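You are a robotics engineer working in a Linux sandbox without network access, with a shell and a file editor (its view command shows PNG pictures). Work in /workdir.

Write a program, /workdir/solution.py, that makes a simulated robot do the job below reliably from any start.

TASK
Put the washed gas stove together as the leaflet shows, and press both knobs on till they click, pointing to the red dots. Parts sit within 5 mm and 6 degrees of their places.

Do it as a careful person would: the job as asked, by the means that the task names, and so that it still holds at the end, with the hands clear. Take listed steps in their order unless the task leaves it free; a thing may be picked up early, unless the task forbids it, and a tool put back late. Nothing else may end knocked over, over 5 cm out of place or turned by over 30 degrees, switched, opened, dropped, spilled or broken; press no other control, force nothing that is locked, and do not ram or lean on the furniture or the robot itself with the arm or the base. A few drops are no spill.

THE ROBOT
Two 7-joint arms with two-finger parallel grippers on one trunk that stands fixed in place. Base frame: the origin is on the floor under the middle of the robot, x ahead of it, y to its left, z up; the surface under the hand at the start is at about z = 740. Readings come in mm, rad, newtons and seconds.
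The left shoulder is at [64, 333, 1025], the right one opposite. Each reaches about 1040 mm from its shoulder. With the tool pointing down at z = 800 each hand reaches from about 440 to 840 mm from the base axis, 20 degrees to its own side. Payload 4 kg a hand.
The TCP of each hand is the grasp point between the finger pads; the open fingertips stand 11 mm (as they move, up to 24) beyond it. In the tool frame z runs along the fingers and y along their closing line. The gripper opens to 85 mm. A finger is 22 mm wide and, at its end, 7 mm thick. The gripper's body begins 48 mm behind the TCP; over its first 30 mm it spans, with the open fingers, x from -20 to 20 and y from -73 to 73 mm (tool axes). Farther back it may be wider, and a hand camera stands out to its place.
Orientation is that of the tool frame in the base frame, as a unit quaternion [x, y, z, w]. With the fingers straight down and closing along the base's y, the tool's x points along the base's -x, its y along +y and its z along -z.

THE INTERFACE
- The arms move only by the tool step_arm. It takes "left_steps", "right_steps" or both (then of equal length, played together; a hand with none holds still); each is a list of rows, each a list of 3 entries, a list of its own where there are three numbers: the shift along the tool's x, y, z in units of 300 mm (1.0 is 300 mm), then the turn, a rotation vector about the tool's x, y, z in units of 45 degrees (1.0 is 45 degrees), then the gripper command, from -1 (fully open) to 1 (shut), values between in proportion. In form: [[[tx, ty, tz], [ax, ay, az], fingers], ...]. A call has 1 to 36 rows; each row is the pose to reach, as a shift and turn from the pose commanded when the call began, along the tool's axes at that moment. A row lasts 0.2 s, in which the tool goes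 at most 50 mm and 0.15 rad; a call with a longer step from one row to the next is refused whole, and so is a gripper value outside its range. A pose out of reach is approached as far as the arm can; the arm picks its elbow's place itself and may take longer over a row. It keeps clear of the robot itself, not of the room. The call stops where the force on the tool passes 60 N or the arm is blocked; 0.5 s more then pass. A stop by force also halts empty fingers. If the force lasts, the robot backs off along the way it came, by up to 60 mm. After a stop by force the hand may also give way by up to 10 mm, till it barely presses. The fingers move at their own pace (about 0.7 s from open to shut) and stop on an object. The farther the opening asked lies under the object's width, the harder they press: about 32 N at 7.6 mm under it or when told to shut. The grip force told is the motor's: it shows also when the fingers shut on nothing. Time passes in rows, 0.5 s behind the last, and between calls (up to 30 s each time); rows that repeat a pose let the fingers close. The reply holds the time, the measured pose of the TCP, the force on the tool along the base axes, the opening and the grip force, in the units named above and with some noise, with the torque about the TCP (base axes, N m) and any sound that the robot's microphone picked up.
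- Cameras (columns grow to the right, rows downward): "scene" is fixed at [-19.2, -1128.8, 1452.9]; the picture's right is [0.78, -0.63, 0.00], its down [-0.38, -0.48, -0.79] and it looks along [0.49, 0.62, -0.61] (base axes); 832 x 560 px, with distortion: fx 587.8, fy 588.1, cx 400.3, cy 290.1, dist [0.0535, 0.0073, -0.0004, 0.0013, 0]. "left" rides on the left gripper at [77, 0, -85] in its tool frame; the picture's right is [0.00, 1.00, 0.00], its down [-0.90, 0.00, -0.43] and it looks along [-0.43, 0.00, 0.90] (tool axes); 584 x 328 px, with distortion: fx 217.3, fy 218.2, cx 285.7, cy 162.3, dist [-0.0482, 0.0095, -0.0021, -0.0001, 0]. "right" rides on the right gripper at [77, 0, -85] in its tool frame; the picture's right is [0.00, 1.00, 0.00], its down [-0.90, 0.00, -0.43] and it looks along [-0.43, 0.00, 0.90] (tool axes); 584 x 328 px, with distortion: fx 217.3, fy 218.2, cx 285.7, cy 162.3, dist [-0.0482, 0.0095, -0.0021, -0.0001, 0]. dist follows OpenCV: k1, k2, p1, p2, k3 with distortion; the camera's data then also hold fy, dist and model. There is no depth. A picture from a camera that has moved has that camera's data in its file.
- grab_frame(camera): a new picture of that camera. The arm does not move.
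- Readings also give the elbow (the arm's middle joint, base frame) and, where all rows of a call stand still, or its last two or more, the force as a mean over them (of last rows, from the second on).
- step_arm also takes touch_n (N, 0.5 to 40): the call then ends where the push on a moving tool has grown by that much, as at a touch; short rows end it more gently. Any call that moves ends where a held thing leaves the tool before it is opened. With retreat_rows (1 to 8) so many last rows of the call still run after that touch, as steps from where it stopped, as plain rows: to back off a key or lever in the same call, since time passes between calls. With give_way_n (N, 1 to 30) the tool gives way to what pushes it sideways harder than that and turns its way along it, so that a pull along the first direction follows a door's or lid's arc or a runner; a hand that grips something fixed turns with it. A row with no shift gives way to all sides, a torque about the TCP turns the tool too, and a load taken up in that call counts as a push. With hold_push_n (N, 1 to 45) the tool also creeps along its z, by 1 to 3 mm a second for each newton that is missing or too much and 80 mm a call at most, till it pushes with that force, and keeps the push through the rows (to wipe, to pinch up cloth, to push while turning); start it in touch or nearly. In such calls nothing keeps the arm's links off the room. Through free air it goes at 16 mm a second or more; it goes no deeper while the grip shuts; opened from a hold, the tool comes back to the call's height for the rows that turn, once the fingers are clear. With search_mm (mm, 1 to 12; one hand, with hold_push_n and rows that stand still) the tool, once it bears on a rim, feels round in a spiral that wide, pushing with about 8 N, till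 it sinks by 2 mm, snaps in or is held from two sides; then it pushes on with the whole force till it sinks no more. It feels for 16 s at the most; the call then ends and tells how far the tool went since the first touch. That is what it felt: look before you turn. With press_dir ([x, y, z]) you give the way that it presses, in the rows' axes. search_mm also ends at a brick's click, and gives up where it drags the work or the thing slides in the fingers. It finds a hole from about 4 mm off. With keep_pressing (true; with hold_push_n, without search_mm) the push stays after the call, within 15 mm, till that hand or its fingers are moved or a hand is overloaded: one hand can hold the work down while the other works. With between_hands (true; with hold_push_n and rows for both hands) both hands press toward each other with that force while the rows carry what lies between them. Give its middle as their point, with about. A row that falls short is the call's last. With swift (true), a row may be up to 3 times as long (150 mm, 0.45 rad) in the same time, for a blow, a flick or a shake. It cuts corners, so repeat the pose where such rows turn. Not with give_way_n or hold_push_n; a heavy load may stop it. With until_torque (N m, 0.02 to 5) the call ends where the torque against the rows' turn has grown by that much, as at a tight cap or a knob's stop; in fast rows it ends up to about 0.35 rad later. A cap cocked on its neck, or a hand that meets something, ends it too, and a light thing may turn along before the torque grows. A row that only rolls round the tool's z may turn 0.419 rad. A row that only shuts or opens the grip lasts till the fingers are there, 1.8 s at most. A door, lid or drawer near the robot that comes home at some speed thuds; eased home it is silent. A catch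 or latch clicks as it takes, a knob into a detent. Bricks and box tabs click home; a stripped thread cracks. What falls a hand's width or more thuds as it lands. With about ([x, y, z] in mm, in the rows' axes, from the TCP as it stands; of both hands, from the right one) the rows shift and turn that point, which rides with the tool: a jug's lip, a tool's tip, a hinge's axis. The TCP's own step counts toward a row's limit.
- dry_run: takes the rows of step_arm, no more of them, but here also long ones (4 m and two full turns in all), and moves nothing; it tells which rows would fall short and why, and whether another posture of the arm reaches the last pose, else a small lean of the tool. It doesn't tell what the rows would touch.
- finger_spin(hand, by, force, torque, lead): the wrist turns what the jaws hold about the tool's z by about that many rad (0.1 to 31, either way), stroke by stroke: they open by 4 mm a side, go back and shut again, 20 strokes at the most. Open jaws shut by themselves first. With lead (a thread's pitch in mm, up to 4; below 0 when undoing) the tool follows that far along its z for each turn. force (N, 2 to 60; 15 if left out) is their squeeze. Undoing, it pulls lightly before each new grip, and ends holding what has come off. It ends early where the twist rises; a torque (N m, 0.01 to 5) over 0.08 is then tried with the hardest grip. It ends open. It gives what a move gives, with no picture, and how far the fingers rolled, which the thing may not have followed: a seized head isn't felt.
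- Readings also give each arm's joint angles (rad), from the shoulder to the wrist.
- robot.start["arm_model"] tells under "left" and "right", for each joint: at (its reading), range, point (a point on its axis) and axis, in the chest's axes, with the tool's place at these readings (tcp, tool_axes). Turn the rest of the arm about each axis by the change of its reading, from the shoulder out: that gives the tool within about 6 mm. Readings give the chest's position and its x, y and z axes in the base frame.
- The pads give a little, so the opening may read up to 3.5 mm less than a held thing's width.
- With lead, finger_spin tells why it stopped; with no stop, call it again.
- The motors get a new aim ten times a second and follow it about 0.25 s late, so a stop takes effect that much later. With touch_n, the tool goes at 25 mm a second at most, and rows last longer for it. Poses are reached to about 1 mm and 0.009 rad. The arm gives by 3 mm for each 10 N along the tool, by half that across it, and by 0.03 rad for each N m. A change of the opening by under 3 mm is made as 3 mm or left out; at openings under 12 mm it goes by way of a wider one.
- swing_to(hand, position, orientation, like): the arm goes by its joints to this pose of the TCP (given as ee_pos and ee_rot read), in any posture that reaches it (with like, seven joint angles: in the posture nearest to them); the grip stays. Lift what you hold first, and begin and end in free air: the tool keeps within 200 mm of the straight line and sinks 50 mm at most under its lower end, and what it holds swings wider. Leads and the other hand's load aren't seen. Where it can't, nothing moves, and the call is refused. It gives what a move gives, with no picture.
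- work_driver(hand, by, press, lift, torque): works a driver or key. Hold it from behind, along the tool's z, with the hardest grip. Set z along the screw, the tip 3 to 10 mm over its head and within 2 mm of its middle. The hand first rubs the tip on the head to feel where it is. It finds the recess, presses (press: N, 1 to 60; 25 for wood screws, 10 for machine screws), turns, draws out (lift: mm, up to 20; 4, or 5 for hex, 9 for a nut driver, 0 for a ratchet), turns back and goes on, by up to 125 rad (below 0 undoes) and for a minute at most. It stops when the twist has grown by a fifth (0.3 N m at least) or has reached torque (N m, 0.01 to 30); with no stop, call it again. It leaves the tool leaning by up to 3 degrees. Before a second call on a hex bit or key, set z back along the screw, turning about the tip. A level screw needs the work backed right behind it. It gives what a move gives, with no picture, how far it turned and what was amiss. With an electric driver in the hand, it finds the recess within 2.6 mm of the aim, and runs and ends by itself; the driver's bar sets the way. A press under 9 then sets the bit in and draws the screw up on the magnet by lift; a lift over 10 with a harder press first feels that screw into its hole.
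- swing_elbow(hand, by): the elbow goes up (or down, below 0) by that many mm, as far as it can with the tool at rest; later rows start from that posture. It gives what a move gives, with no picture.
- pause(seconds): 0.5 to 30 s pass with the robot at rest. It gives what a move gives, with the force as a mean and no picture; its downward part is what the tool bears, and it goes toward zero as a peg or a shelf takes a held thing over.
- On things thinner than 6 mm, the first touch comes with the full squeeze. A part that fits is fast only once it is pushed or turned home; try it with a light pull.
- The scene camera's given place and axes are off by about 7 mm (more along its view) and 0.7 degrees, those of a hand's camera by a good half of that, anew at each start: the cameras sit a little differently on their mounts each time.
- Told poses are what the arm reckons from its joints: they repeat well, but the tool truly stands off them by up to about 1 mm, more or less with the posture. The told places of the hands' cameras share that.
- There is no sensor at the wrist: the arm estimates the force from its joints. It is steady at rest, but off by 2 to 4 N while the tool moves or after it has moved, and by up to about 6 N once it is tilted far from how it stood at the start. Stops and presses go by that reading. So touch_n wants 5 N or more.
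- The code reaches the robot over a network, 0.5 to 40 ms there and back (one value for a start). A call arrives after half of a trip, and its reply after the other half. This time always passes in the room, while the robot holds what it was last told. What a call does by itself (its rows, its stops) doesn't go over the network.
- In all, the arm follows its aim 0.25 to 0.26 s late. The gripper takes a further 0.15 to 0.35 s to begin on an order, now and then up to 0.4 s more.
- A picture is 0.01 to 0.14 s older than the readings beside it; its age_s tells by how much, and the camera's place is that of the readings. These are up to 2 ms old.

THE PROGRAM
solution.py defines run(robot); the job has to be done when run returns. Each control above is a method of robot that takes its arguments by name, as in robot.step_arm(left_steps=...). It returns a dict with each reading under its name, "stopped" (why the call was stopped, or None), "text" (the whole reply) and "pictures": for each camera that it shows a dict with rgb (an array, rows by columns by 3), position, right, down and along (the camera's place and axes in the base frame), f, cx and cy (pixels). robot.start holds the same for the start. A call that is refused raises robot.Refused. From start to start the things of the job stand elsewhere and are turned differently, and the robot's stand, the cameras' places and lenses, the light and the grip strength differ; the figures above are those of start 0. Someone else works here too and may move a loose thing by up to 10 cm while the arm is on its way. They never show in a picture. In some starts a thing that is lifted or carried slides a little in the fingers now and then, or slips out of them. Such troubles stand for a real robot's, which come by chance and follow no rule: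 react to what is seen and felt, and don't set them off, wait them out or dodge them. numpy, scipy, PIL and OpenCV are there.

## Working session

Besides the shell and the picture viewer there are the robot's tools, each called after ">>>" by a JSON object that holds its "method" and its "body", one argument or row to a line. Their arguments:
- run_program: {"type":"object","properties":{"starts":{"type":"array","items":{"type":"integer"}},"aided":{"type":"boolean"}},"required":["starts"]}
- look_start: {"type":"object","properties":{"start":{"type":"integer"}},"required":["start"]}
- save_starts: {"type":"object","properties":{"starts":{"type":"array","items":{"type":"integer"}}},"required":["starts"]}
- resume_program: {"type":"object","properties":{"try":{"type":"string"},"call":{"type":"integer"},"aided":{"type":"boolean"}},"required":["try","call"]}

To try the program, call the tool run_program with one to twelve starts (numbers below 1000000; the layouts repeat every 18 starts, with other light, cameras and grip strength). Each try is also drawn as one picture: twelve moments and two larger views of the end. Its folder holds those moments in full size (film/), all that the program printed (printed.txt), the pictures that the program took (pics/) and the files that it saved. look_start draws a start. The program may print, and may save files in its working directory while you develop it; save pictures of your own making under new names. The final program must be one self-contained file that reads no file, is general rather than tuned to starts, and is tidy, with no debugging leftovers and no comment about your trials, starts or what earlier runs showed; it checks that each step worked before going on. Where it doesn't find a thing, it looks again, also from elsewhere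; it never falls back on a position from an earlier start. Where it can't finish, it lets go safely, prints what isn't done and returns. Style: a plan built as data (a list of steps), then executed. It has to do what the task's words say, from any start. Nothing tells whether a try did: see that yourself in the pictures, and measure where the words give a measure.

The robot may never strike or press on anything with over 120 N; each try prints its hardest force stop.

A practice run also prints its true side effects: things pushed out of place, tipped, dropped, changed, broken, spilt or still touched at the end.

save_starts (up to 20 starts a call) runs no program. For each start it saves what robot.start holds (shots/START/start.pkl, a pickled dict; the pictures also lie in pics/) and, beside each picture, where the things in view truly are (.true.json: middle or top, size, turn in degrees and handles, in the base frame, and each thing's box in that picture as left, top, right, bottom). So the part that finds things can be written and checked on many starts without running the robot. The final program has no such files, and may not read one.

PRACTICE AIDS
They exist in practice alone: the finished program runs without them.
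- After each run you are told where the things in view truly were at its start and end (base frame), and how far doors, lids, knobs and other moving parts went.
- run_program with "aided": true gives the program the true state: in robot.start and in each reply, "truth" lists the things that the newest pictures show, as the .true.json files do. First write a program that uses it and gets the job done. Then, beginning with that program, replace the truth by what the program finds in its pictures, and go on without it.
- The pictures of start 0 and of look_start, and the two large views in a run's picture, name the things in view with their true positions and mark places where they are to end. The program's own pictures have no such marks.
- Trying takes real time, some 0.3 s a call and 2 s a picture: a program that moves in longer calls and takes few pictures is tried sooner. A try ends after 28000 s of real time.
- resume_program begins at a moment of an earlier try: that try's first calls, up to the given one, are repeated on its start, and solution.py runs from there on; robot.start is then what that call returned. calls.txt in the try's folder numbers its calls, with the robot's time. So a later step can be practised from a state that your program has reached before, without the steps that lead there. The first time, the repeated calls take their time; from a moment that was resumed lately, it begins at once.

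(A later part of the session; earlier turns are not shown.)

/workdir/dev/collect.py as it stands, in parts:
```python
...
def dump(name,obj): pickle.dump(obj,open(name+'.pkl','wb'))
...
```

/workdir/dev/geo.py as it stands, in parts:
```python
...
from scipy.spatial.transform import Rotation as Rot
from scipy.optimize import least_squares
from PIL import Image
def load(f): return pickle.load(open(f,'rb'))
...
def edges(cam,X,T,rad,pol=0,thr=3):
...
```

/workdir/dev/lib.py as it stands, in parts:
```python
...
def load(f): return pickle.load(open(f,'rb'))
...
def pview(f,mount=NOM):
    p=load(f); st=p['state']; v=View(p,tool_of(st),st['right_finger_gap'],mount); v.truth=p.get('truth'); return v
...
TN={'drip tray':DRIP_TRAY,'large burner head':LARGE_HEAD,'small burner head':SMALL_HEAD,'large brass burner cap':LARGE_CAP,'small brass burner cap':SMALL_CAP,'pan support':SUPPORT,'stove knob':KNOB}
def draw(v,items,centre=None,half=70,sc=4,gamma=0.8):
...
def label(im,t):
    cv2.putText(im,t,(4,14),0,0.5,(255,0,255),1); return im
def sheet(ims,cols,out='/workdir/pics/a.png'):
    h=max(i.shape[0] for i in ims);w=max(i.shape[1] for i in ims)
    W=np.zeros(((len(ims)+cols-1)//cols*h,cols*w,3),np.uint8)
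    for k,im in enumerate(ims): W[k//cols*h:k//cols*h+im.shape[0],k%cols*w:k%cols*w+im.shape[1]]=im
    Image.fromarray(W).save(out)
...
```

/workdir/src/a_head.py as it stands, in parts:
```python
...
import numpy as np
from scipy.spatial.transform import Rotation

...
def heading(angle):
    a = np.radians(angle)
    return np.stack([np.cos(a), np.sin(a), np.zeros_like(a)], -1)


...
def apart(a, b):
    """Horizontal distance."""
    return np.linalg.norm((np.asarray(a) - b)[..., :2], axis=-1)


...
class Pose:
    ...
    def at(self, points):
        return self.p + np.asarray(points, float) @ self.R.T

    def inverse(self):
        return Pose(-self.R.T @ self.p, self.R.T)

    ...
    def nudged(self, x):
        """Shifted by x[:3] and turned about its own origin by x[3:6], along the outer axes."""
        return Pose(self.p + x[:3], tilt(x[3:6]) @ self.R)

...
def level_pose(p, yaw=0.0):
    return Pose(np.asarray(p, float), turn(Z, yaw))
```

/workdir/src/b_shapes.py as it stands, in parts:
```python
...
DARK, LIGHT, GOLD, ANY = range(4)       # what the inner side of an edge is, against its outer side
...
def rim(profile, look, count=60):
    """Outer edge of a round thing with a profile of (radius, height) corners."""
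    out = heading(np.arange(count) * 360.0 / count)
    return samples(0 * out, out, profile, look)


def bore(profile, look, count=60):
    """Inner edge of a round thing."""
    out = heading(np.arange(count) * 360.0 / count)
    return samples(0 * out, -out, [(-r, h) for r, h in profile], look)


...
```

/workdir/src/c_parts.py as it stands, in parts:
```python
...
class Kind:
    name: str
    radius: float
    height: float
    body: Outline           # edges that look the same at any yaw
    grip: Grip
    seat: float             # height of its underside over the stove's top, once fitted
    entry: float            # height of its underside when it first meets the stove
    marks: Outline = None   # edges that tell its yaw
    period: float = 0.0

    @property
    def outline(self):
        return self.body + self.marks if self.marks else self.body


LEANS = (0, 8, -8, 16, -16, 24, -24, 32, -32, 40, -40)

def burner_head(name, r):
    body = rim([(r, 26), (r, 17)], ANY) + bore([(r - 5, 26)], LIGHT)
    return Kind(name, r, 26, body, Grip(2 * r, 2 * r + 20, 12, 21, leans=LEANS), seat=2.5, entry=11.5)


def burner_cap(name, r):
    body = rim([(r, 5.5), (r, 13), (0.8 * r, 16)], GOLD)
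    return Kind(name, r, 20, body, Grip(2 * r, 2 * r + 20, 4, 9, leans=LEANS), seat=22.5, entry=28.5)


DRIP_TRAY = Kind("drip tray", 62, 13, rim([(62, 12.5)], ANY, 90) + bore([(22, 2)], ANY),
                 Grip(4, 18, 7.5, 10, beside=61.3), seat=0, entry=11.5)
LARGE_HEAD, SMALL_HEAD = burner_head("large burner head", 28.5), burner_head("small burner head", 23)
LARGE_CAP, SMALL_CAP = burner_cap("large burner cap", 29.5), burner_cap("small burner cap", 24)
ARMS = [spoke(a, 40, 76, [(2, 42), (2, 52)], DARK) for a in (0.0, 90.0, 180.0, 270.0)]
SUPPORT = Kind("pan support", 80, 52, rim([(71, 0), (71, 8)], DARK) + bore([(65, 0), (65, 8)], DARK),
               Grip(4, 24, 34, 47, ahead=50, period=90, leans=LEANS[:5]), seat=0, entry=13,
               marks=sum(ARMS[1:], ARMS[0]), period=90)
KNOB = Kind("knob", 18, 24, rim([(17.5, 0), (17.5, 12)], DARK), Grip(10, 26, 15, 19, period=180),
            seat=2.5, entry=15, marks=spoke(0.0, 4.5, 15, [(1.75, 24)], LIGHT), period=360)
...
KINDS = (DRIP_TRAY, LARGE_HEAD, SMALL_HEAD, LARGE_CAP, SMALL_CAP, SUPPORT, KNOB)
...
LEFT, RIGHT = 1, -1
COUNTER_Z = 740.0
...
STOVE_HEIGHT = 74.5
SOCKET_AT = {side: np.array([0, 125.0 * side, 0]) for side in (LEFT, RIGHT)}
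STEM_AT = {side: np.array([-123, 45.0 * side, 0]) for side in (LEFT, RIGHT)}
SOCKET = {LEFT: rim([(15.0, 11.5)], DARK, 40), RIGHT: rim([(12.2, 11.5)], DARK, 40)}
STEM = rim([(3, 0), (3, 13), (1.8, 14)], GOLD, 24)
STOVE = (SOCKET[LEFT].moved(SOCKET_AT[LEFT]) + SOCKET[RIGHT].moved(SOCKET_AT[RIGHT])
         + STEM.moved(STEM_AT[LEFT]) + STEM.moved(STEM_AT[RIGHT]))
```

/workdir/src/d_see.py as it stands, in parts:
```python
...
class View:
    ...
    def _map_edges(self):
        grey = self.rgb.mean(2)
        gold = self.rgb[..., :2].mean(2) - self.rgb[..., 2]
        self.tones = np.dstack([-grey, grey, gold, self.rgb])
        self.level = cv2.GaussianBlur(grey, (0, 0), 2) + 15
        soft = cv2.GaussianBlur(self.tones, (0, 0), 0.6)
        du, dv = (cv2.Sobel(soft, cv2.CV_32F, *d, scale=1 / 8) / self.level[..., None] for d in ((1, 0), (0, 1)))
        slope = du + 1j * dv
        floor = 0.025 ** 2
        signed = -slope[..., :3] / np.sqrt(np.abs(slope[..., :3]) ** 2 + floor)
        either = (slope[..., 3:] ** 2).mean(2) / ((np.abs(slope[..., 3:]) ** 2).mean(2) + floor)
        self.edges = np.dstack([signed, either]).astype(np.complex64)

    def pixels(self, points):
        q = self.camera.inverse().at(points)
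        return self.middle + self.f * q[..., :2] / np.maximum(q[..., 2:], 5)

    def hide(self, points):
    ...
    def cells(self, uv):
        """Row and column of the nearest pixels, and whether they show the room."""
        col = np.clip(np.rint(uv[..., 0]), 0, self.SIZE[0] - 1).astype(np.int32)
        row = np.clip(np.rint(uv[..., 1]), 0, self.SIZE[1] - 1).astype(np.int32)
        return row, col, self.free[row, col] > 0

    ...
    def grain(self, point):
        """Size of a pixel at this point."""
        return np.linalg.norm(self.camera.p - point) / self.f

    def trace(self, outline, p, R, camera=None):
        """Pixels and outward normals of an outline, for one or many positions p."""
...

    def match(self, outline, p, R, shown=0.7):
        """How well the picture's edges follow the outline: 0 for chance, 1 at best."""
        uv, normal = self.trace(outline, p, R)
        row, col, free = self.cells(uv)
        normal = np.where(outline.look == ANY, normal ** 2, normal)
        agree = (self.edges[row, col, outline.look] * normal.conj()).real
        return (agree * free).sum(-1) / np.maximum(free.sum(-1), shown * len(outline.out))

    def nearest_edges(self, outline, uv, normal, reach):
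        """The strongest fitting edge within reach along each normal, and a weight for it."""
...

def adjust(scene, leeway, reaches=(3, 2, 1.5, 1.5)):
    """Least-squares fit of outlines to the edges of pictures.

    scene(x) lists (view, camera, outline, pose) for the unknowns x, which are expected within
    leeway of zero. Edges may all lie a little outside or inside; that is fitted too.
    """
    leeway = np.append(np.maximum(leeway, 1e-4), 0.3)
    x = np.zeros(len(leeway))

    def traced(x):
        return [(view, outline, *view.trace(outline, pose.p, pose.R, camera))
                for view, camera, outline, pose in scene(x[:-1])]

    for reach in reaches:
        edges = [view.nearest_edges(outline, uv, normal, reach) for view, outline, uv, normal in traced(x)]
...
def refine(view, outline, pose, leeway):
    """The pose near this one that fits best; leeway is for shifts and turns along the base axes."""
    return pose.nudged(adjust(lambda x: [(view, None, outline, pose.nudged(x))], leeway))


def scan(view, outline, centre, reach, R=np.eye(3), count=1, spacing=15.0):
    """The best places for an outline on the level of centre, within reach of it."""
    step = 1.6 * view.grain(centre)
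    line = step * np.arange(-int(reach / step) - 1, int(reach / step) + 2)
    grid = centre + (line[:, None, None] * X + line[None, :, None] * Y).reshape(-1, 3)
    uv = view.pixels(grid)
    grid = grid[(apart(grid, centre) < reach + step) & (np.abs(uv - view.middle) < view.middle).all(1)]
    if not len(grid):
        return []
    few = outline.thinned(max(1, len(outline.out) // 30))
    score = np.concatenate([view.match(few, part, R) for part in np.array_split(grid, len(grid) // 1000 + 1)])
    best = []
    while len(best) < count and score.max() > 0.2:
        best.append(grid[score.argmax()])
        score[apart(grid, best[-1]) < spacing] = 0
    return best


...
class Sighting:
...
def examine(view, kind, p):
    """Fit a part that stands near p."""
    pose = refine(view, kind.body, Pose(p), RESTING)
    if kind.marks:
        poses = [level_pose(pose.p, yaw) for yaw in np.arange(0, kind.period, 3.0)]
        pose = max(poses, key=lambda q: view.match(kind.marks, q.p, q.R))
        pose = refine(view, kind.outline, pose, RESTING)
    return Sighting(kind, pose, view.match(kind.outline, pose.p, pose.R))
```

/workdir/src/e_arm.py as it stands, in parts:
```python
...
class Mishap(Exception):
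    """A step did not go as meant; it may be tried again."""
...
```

View /workdir/pics/a.png

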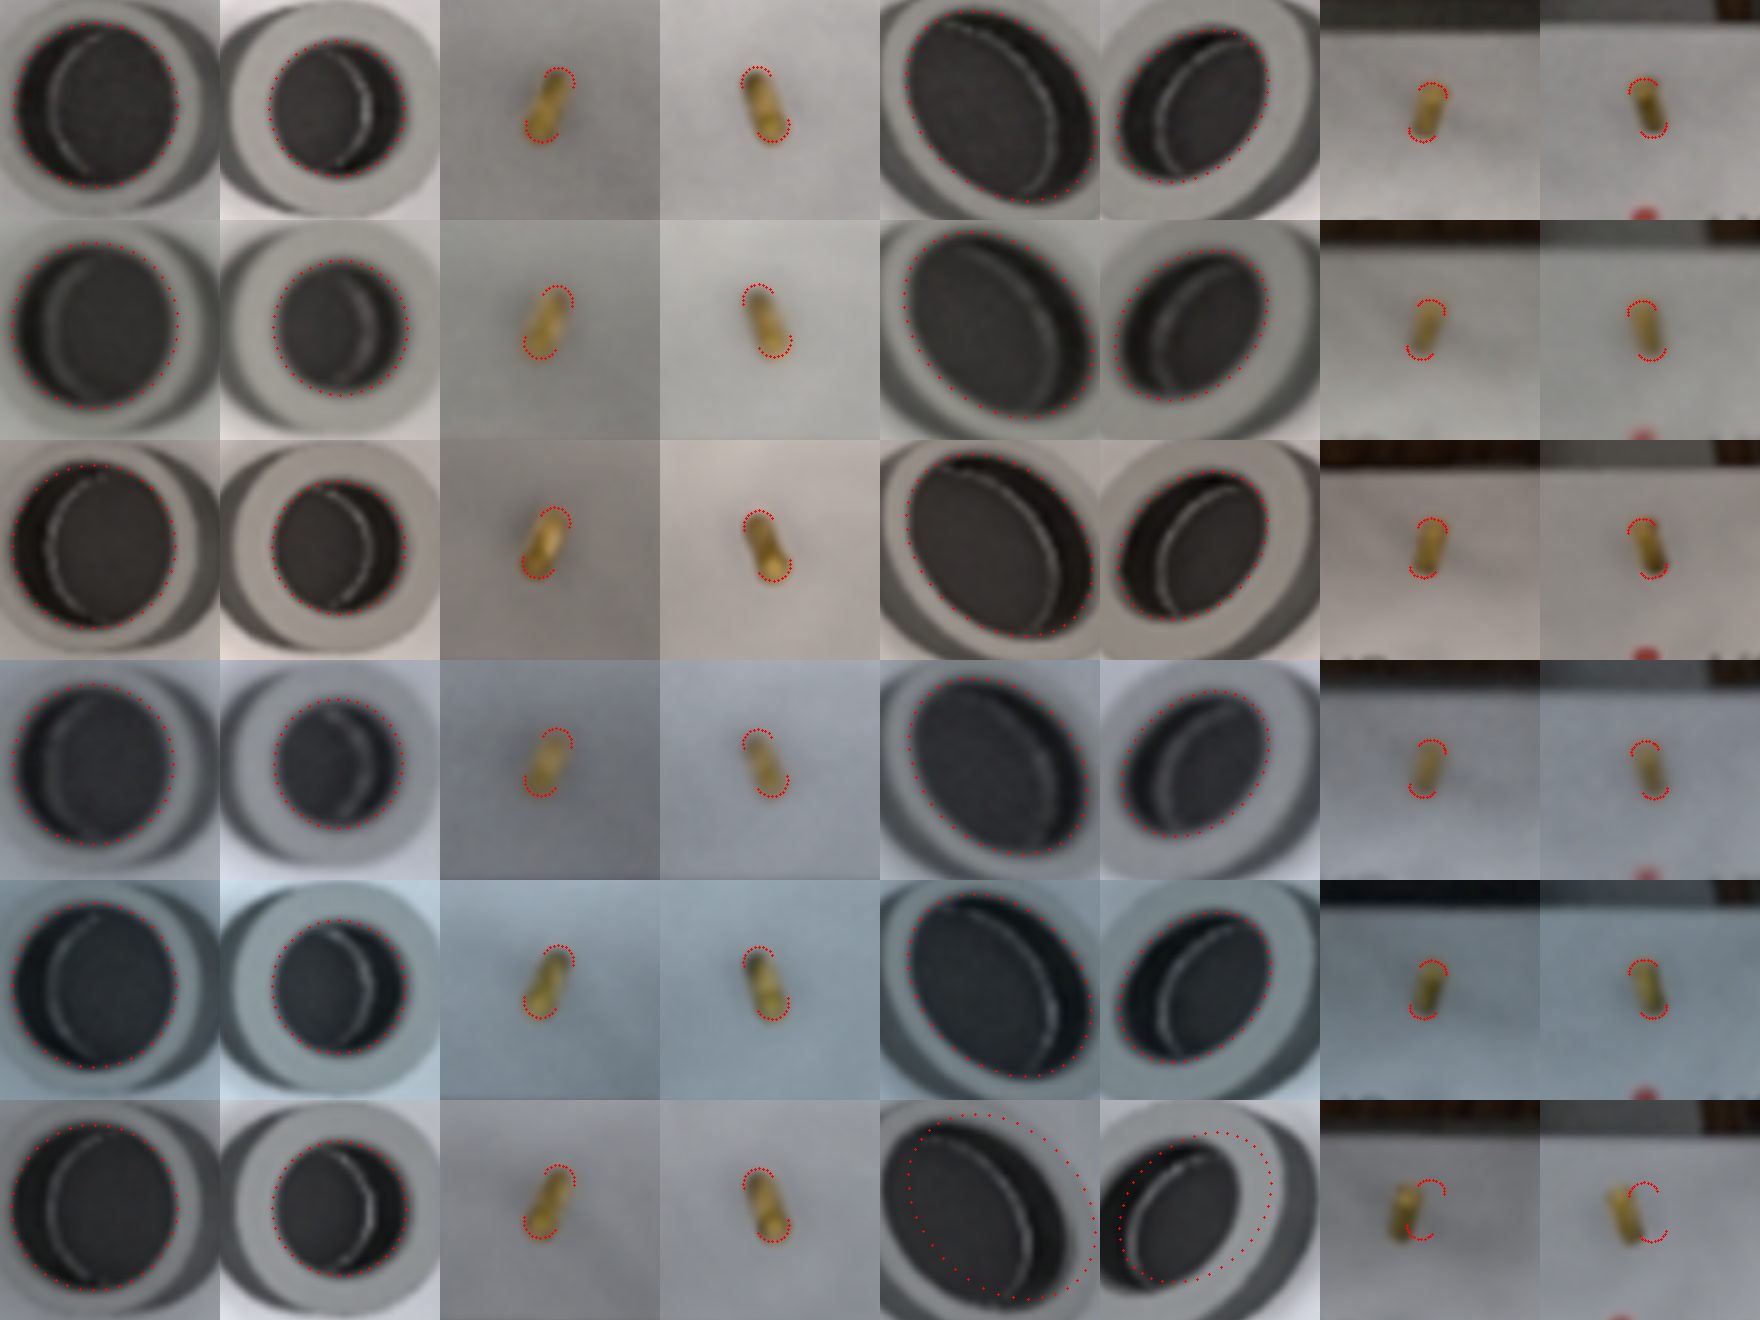

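```bash
cd /workdir; python - <<'E'
import re
s=open('src/c_parts.py').read()
s=s.replace("body = rim([(r, 26), (r, 17)], ANY) + bore([(r - 5, 26)], LIGHT)\n    return Kind(name, r, 26, body,","body = rim([(r, 26)], ANY) + bore([(r - 5, 26)], LIGHT)\n    return Kind(name, r, 26, body, \"grey\", spots(26, 0.4 * r, r - 2.5),")
s=s.replace("return Kind(name, r, 20, body,","return Kind(name, r, 20, body, \"gold\", spots(15, 0.8 * r),")
s=s.replace("bore([(22, 2)], ANY),\n","bore([(22, 2)], ANY), \"grey\", spots(2, 32, 48),\n")
s=s.replace("bore([(65, 0), (65, 8)], DARK),\n","bore([(65, 0), (65, 8)], DARK), \"black\", spots(6, 68),\n")
s=s.replace("(17.5, 12)], DARK), Grip","(17.5, 12)], DARK), \"black\", spots(8, 12), Grip")
s=s.replace("    grip: Grip\n","    colour: str\n    face: np.ndarray        # points that show that colour\n    grip: Grip\n")
s=s.replace("LEANS = (0,","def spots(height, *radii):\n    return np.concatenate([r * heading(np.arange(7.0, 360, 24)) + height * Z for r in radii])\n\n\nLEANS = (0,")
s=s.replace("STEM = rim([(3, 0), (3, 13), (1.8, 14)], GOLD, 24)","STEM = rim([(3, 1.5), (3, 13), (1.8, 14)], GOLD, 24)")
open('src/c_parts.py','w').write(s)
s=open('src/d_see.py').read()
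s=s.replace('''    def match(self, outline, p, R, shown=0.7):
        """How well the picture's edges follow the outline: 0 for chance, 1 at best."""
        uv, normal = self.trace(outline, p, R)
        row, col, free = self.cells(uv)
        normal = np.where(outline.look == ANY, normal ** 2, normal)
        agree = (self.edges[row, col, outline.look] * normal.conj()).real
        return (agree * free).sum(-1) / np.maximum(free.sum(-1), shown * len(outline.out))
''','''    def match(self, outline, p, R, strict=False):
        """How well the picture's edges follow the outline: 0 for chance, 1 at best.

        Strictly (for one position), an edge counts only if it lies right on the outline.
        """
        uv, normal = self.trace(outline, p, R)
        row, col, free = self.cells(uv)
        agree = (self.edges[row, col, outline.look] * np.where(outline.look == ANY, normal ** 2, normal).conj()).real
        if strict:
            found = self.nearest_edges(outline, uv, normal, 2)[0]
            agree = agree / (1 + (np.linalg.norm(found - uv, axis=1) / 1.3) ** 4)
        return (agree * free).sum(-1) / np.maximum(free.sum(-1), 0.7 * len(outline.out))

    def shows(self, colour, points):
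        """The share of these points that have the colour."""
        row, col, free = self.cells(self.pixels(points))
        return (self.colours[colour][row, col] & free).sum(-1) / np.maximum(free.sum(-1), 3)
''')
s=s.replace('''        self.edges = np.dstack([signed, either]).astype(np.complex64)
''','''        self.edges = np.dstack([signed, either]).astype(np.complex64)
        warmth = gold / (grey + 10)
        black = grey < 0.48 * np.median(grey[self.free > 0])
        self.colours = {"gold": warmth > 0.3, "black": black & (np.abs(warmth) < 0.3),
                        "grey": ~black & (warmth > -0.2) & (warmth < 0.2)}
''')
s=s.replace('''def scan(view, outline, centre, reach, R=np.eye(3), count=1, spacing=15.0):''','''def scan(view, outline, centre, reach, R=np.eye(3), count=1, spacing=15.0, where=None):''')
s=s.replace('''    if not len(grid):
''','''    if where:
        grid = grid[where(grid)]
    if not len(grid):
''')
s=s.replace('''    return Sighting(kind, pose, view.match(kind.outline, pose.p, pose.R))
''','''    return Sighting(kind, pose, view.match(kind.outline, pose.p, pose.R, strict=True))


def candidates(view, kind, centre, reach, count=3):
    def coloured(grid):
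        return view.shows(kind.colour, grid[:, None] + kind.face[::2]) > 0.5

    return [examine(view, kind, p) for p in scan(view, kind.body, centre, reach, count=count, where=coloured)]


def find_stove(view):
    """The stove's pose from its two sockets and two stems, or None."""
    centre = view.tool.p * [1, 1, 0] + (COUNTER_Z + STOVE_HEIGHT) * Z
    lefts, rights = (scan(view, SOCKET[side], centre, 380, count=6) for side in (LEFT, RIGHT))
    span = apart(SOCKET_AT[LEFT], SOCKET_AT[RIGHT])
    poses = [level_pose((a + b) / 2, np.degrees(np.arctan2(b[0] - a[0], a[1] - b[1])))
             for a in lefts for b in rights if abs(apart(a, b) - span) < 15]
    poses = [refine(view, STOVE, pose, (4, 4, 6, 0.1, 0.1, 2)) for pose in poses]
    best = max(poses, key=lambda pose: view.match(STOVE, pose.p, pose.R), default=None)
    return best if best and view.match(STOVE, best.p, best.R) > 0.72 else None


def calibrate(views, stove):
    """The stove's pose and the camera's true seat on the hand, from views of the stove."""
    seen = []
    for view in views:
        for side in (LEFT, RIGHT):
            for p in scan(view, SOCKET[side], stove.at(SOCKET_AT[side]), 22):
                pose = refine(view, SOCKET[side], Pose(p), (3, 3, 3, 0, 0, 0))
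                if view.match(SOCKET[side], pose.p, pose.R, strict=True) > 0.75:
                    mouth = SOCKET_HEIGHT * Z
                    seen.append((view, SOCKET_AT[side] + mouth, view.pixels(pose.at(mouth))))
    if len(seen) < len(views) + 2:
        raise Mishap("too few clear views of the sockets")
    leeway = np.array([10, 10, 10, 0.1, 0.1, 3, 4, 4, 4, 0.5, 0.5, 0.5])

    def mount(x):
        return Pose(np.zeros(3)).nudged(x[6:])

    def misfit(x):
        errors = [view.pixels(stove.nudged(x).at(point), view.told @ mount(x)) - uv for view, point, uv in seen]
        return np.r_[np.ravel(errors) / 0.2, x / leeway]

    fit = least_squares(misfit, np.zeros(12), loss="soft_l1", f_scale=2, x_scale=leeway)
    if np.median(np.abs(fit.fun[:-12])) > 3:
        raise Mishap("the views of the stove do not agree")
    found = stove.nudged(fit.x)
    return level_pose(found.p, found.yaw), mount(fit.x)
''')
s=s.replace('''    def pixels(self, points):
        q = self.camera.inverse().at(points)''','''    def pixels(self, points, camera=None):
        q = (camera or self.camera).inverse().at(points)''')
open('src/d_see.py','w').write(s)
s=open('src/c_parts.py').read()
s=s.replace("SOCKET = {LEFT: rim([(15.0, 11.5)], DARK, 40), RIGHT: rim([(12.2, 11.5)], DARK, 40)}","SOCKET_HEIGHT = 11.5\nSOCKET = {LEFT: rim([(15.0, SOCKET_HEIGHT)], DARK, 40), RIGHT: rim([(12.2, SOCKET_HEIGHT)], DARK, 40)}")
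open('src/c_parts.py','w').write(s)
s=open('src/a_head.py').read()
s=s.replace("from scipy.spatial","from scipy.optimize import least_squares\nfrom scipy.spatial")
open('src/a_head.py','w').write(s)
E
cat > dev/t.py <<'E'
exec(open('/workdir/dev/lib.py').read())
import collections
G=collections.defaultdict(list);B=collections.defaultdict(list);Er=collections.defaultdict(list); ims=[]
for i in (1,2,4,7,9,14):
    d=f'runs/011_start{i}/'
    v=pview(d+'first.pkl'); st=find_stove(v); s=[t for t in v.truth if t['name']=='gas stove'][0]['centre']
    V=[v]+[pview(d+f'cal{k}.pkl') for k in range(6)]
    S,m=calibrate(V,st); pickle.dump((S.p,S.R,m.p,m.R),open(d+'cal.pk','wb'))
    W=[pview(d+f'{n}.pkl',m) for n in ['first']+[f'cal{k}' for k in range(6)]]
    res=np.array([[(refine(w,SOCKET[sd],Pose(S.at(SOCKET_AT[sd])),(3,3,0,0,0,0)).p-S.at(SOCKET_AT[sd]))[:2] for sd in (1,-1)]+[(refine(w,STEM,Pose(S.at(STEM_AT[sd])),(3,3,0,0,0,0)).p-S.at(STEM_AT[sd]))[:2] for sd in (1,-1)] for w in W])
    print(i,S.p-[s[0],s[1],0],round(S.yaw,2),m.p,Rotation.from_matrix(m.R).as_rotvec(degrees=True),'rms',np.sqrt((res**2).mean(0)).ravel(),'mean',res.mean(0).ravel()[4:])
    for f in sorted(glob.glob(d+'*[AB].pkl')+glob.glob(d+'survey*.pkl')):
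        v=pview(f,m); c=np.array([*v.tool.p[:2],744.]); c=c+ (v.camera.p-v.tool.p)*[.5,.5,0]
        for k in KINDS:
            tr=[np.array([*t['centre'][:2],744.]) for t in v.truth if TN.get(t['name']) is k]
            C=candidates(v,k,c,250)
            for t in tr:
                g=[s for s in C if apart(s.pose.p,t)<6]
                vis=v.cells(v.trace(k.outline,t,np.eye(3))[0])[2].mean()
                ang=np.degrees(np.arctan2(apart(t,v.camera.p),v.camera.p[2]-744))
                if vis>0.9 and apart(t,c)<240 and ang<45:
                    sc=max([s.score for s in g]+[0]); G[k.name].append(sc)
                    if g: Er[k.name].append(max(g,key=lambda s:s.score).pose.p-t)
                    if sc<0.5: ims.append(label(draw(v,[(k.outline,s.pose) for s in g],t+10*Z,k.radius*1.4/v.grain(t),220/2.8/k.radius*v.grain(t)),'%d miss %.2f %.2f'%(i,sc,v.shows(k.colour,t+k.face))))
            for s in C:
                if all(apart(s.pose.p,t)>6 for t in tr):
                    B[k.name].append(s.score); t=s.pose.p
                    if s.score>0.5: ims.append(label(draw(v,[(k.outline,s.pose)],t+10*Z,k.radius*1.4/v.grain(t),220/2.8/k.radius*v.grain(t)),'%d FP %s %.2f'%(i,k.name[:7],s.score)))
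for k in G: print(k,len(G[k]),'good',np.percentile(G[k],[0,5,25,50]),'bad',np.sort(B[k])[-4:],'err',np.mean(Er[k],0),np.std(Er[k],0))
print(len(ims)); sheet(ims[:40],8)
E
time python dev/t.py
```

```text
1 [ 25.1    9.57 814.35] -0.25 [-0.55  5.08  2.76] [0.07 0.15 0.21] rms [0.13 0.14 0.11 0.12 0.31 0.24 0.16 0.2 ] mean [0.15 0.1  0.09 0.14]
2 [ 24.63   9.01 814.66] -0.2 [-0.27 -2.59  3.11] [-0.33  0.1  -0.06] rms [0.2  0.25 0.2  0.12 0.51 0.41 0.39 0.18] mean [0.16 0.24 0.04 0.02]
4 [ 25.12   8.53 814.21] -0.12 [-2.42 -3.41  0.72] [0.15 0.07 0.41] rms [0.18 0.15 0.08 0.15 0.24 0.26 0.4  0.15] mean [ 0.03  0.15 -0.07  0.1 ]
7 [ 25.32   9.73 815.17] -0.17 [-1.7  -1.5  -5.38] [ 0.33 -0.41  0.37] rms [0.15 0.21 0.05 0.1  1.37 0.79 1.24 0.59] mean [-0.54  0.34 -0.35  0.18]
9 [ 25.1   10.19 814.72] 0.04 [-2.35  1.9   0.47] [ 0.27 -0.37 -0.44] rms [0.2  0.24 0.12 0.09 0.09 0.18 0.13 0.21] mean [-0.01  0.12 -0.04  0.13]
14 [ 24.87   8.85 814.31] 0.21 [-3.9   0.5   3.06] [-0.06 -0.16 -0.46] rms [0.14 0.21 0.22 0.22 0.24 0.11 0.11 0.09] mean [0.11 0.04 0.01 0.04]
drip tray 31 good [0.68 0.73 0.85 0.9 ] bad [0.52 0.52 0.52 0.54] err [ 0.3  -0.31  1.15] [0.67 0.83 0.95]
large burner head 36 good [0.   0.4  0.61 0.67] bad [0.44 0.44 0.44 0.45] err [-0.46  0.12  0.88] [0.65 0.6  0.92]
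large burner cap 14 good [0.72 0.74 0.81 0.96] bad [0.36 0.38 0.41 0.47] err [-0.16  0.03 -0.22] [0.67 0.68 0.13]
pan support 41 good [0.   0.69 0.78 0.8 ] bad [0.2  0.22 0.22 0.26] err [ 0.58  0.   -0.46] [0.44 0.66 0.38]
knob 58 good [0.84 0.87 0.89 0.91] bad [0.54 0.57 0.57 0.64] err [-0.03 -0.06  0.18] [0.68 0.54 0.35]
small burner head 29 good [0.37 0.4  0.46 0.53] bad [0.38 0.48 0.49 0.58] err [ 0.12 -0.47  0.52] [0.76 0.78 0.35]
small burner cap 6 good [0.71 0.73 0.79 0.81] bad [0.56 0.57 0.59 0.61] err [-0.26  1.62 -0.32] [0.4  0.66 0.06]
42
real	2m54.737s
user	3m3.006s
sys	0m9.432s
```

View /workdir/pics/a.png

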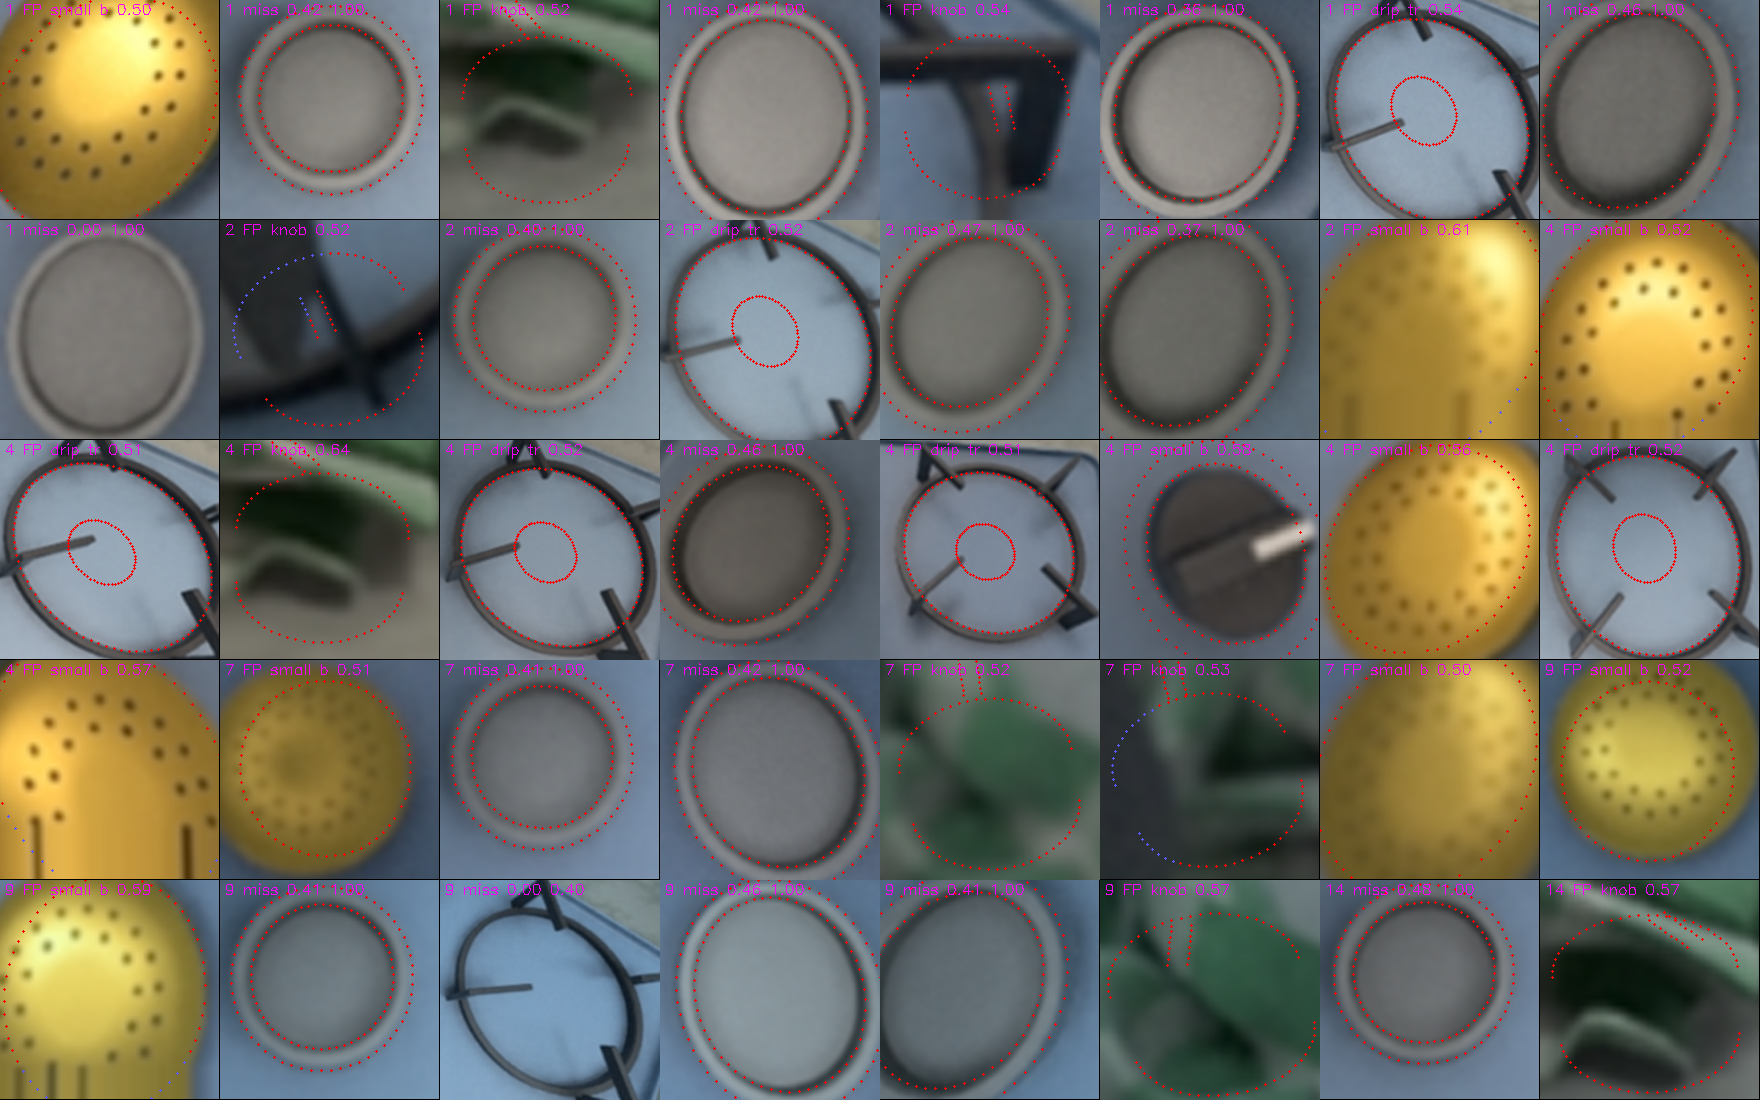

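```bash
cd /workdir; cat >> dev/lib.py <<'E'
def calof(d):
    a=pickle.load(open(d+'cal.pk','rb')); return Pose(a[0],a[1]),Pose(a[2],a[3])
E
cat > dev/t.py <<'E'
exec(open('/workdir/dev/lib.py').read())
def head(r): return (lambda d: rim([(r+d[0],26+d[1])],ANY)+bore([(r-5+d[2],26+d[3])],LIGHT),4)
def cap(r): return (lambda d: rim([(r+d[0],5.5+d[1]),(r+d[0],13+d[2]),(0.8*r,16+d[3])],GOLD),4)
M={LARGE_HEAD:head(28.5),SMALL_HEAD:head(23),LARGE_CAP:cap(29.5),SMALL_CAP:cap(24),
 DRIP_TRAY:(lambda d: rim([(62+d[0],12.5+d[1])],ANY,90)+bore([(22+d[2],2+d[3])],ANY),4),
 SUPPORT:(lambda d: rim([(71+d[0],d[1]),(71+d[0],8+d[2])],DARK)+bore([(65+d[3],d[1]),(65+d[3],8+d[2])],DARK),4),
 KNOB:(lambda d: rim([(17.5+d[0],d[1]),(17.5+d[2],12+d[3])],DARK),4)}
import collections
out=collections.defaultdict(list)
for i in (1,2,4,7,9,14):
    d=f'runs/011_start{i}/'; S,m=calof(d)
    V=[pview(f,m) for f in sorted(glob.glob(d+'*[AB].pkl'))]
    T={(t['name'],*t['centre']) for v in V for t in v.truth if t['name'] in TN}
    for n,x,y,z in T:
        k=TN[n]; p=np.array([x,y,744+S.p[2]-814.5])
        W=[v for v in V if v.cells(v.trace(k.body,p,np.eye(3))[0])[2].mean()>0.7 and apart(p,v.camera.p)<v.camera.p[2]-744]
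        if len(W)<3: continue
        f,nn=M[k]
        x=adjust(lambda x:[(v,None,f(x[2:]),Pose(p+[x[0],x[1],0])) for v in W],[2,2]+[1.5]*nn,(2,1.5,1.5))
        out[k.name].append(x)
for k,a in out.items(): print(k,len(a),np.median(a,0),np.std(a,0))
E
sed -i 's/leeway = np.append(np.maximum(leeway, 1e-4), 0.3)/leeway = np.append(np.maximum(leeway, 1e-4), EDGE_BIAS)/; s/^def adjust(/EDGE_BIAS = 0.3\n\n\ndef adjust(/' src/d_see.py; sed -i '1a EDGE_BIAS=0.001' dev/t.py; time python dev/t.py
```

```text
small burner head 6 [-0.04  0.01 -0.46  0.54  1.09 -1.45] [0.26 0.75 0.05 0.51 0.15 0.28]
knob 12 [-0.28 -0.18  0.11  0.23  0.34 -0.31] [0.46 0.49 0.27 0.47 0.15 0.6 ]
pan support 11 [ 0.11  0.02 -0.36  1.41  0.06 -0.16] [0.25 0.49 0.21 0.42 0.77 0.14]
large burner head 6 [ 0.02  0.12 -0.4  -0.36  1.29 -1.42] [0.37 0.43 0.14 0.7  0.2  0.81]
drip tray 6 [ 0.17  0.06  0.38  0.34  0.3  -0.6 ] [0.43 0.5  0.2  0.39 0.14 0.45]
real	0m11.817s
user	0m9.787s
sys	0m2.520s
```

```bash
cd /workdir; python - <<'E'
s=open('src/c_parts.py').read()
s=s.replace("rim([(r, 26)], ANY) + bore([(r - 5, 26)], LIGHT)","rim([(r - 0.4, 26)], ANY) + bore([(r - 3.9, 25)], LIGHT)")
s=s.replace("rim([(62, 12.5)], ANY, 90) + bore([(22, 2)], ANY)","rim([(62.3, 12.8)], ANY, 75) + bore([(22.3, 1.4)], ANY)")
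s=s.replace("rim([(71, 0), (71, 8)], DARK) + bore([(65, 0), (65, 8)], DARK)","rim([(70.7, 1.2), (70.7, 8)], DARK) + bore([(64.9, 1.2), (64.9, 8)], DARK)")
s=s.replace("rim([(17.5, 0), (17.5, 12)], DARK)","rim([(17.7, 0), (17.7, 12)], DARK)")
open('src/c_parts.py','w').write(s)
s=open('src/d_see.py').read()
s=s.replace("floor = 0.025 ** 2","floor = 0.015 ** 2").replace("grey < 0.48 *","grey < 0.55 *")
s=s.replace('''"grey": ~black & (warmth > -0.2) & (warmth < 0.2)}''','''"grey": (grey > 0.35 * usual) & (np.abs(warmth) < 0.2)}''')
s=s.replace('''        black = grey < 0.55 * np.median(grey[self.free > 0])
''','''        usual = np.median(grey[self.free > 0])
''').replace('"black": black &','"black": (grey < 0.6 * usual) &')
open('src/d_see.py','w').write(s)
E
cat > dev/ev1.py <<'E'
exec(open('/workdir/dev/lib.py').read())
import collections
from multiprocessing import Pool
KS=[k for k in KINDS if any(a in k.name for a in sys.argv[1:])] or KINDS
def one(a):
    i,f=a; d=f'runs/011_start{i}/'; S,m=calof(d); out=[]
    v=pview(f,m); c=np.array([*v.tool.p[:2],744.]); c=c+ (v.camera.p-v.tool.p)*[.5,.5,0]
    allp=[np.array([*t['centre'][:2],744.]) for t in v.truth if t['name'] in TN]
    for k in KS:
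        tr=[np.array([*t['centre'][:2],744.]) for t in v.truth if TN.get(t['name']) is k]
        C=candidates(v,k,c,250)
        for t in tr:
            g=[s for s in C if apart(s.pose.p,t)<6]
            vis=v.cells(v.trace(k.outline,t,np.eye(3))[0])[2].mean()
            ang=np.degrees(np.arctan2(apart(t,v.camera.p),v.camera.p[2]-744))
            if vis>0.9 and apart(t,c)<240 and ang<45:
                sc=max([s.score for s in g]+[0])
                out.append(('G',k.name,sc,max(g,key=lambda s:s.score).pose.p-t if g else None,label(draw(v,[(k.outline,s.pose) for s in g],t+10*Z,k.radius*1.6/v.grain(t),220/3.2/k.radius*v.grain(t)),'%d miss %.2f %.2f'%(i,sc,v.shows(k.colour,t+k.face)))))
        for s in C:
            t=s.pose.p
            if all(apart(t,q)>18 for q in allp):
                out.append(('B',k.name,s.score,None,label(draw(v,[(k.outline,s.pose)],t+10*Z,k.radius*1.6/v.grain(t),220/3.2/k.radius*v.grain(t)),'%d FP %s %.2f'%(i,k.name[:7],s.score))))
    return out
cv2.setNumThreads(1)
J=[(i,f) for i in (1,2,4,7,9,14) for f in sorted(glob.glob(f'runs/011_start{i}/*[AB].pkl')+glob.glob(f'runs/011_start{i}/survey*.pkl'))]
with Pool(2) as P: O=sum(P.map(one,J),[])
ims=[]
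for k in KS:
    G=sorted([o for o in O if o[:2]==('G',k.name)],key=lambda o:o[2]); B=sorted([o for o in O if o[:2]==('B',k.name)],key=lambda o:-o[2])
    E=np.array([o[3] for o in G if o[3] is not None])
    print(k.name,len(G),'good',np.array([o[2] for o in G[:5]]),np.median([o[2] for o in G]).round(2),'bad',np.array([o[2] for o in B[:4]]),'err',E.mean(0),E.std(0))
    ims+=([o[4] for o in G[:4]+B[:4]]+[np.zeros((9,9,3),np.uint8)]*8)[:8]
sheet(ims,8)
E
export OMP_NUM_THREADS=1 OPENBLAS_NUM_THREADS=1; time python dev/ev1.py
```

```text
drip tray 32 good [0.68 0.72 0.75 0.86 0.88] 0.92 bad [0.43 0.41 0.38 0.38] err [0.27 0.06 0.35] [0.48 0.68 0.57]
large burner head 36 good [0.58 0.59 0.72 0.73 0.75] 0.95 bad [0.42 0.39 0.38 0.38] err [-0.14  0.08  0.29] [0.5  0.49 0.53]
small burner head 29 good [0.6  0.62 0.63 0.64 0.65] 0.8 bad [0.46 0.45 0.45 0.42] err [ 0.22 -0.03  0.05] [0.45 0.74 0.54]
large burner cap 14 good [0.73 0.75 0.75 0.78 0.89] 0.97 bad [0.54 0.45 0.43 0.4 ] err [-0.16  0.03 -0.22] [0.67 0.68 0.13]
small burner cap 6 good [0.71 0.79 0.81 0.82 0.88] 0.82 bad [0.44 0.42 0.4  0.39] err [-0.24  1.61 -0.31] [0.44 0.65 0.06]
pan support 42 good [0.68 0.72 0.74 0.75 0.75] 0.81 bad [0.29 0.28 0.25 0.25] err [ 0.28 -0.07 -0.29] [0.45 0.61 0.34]
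knob 58 good [0.82 0.85 0.86 0.87 0.87] 0.91 bad [0.63 0.59 0.57 0.55] err [ 0.16 -0.05 -0.15] [0.66 0.52 0.25]
real	1m48.918s
user	3m10.463s
sys	0m16.396s
```

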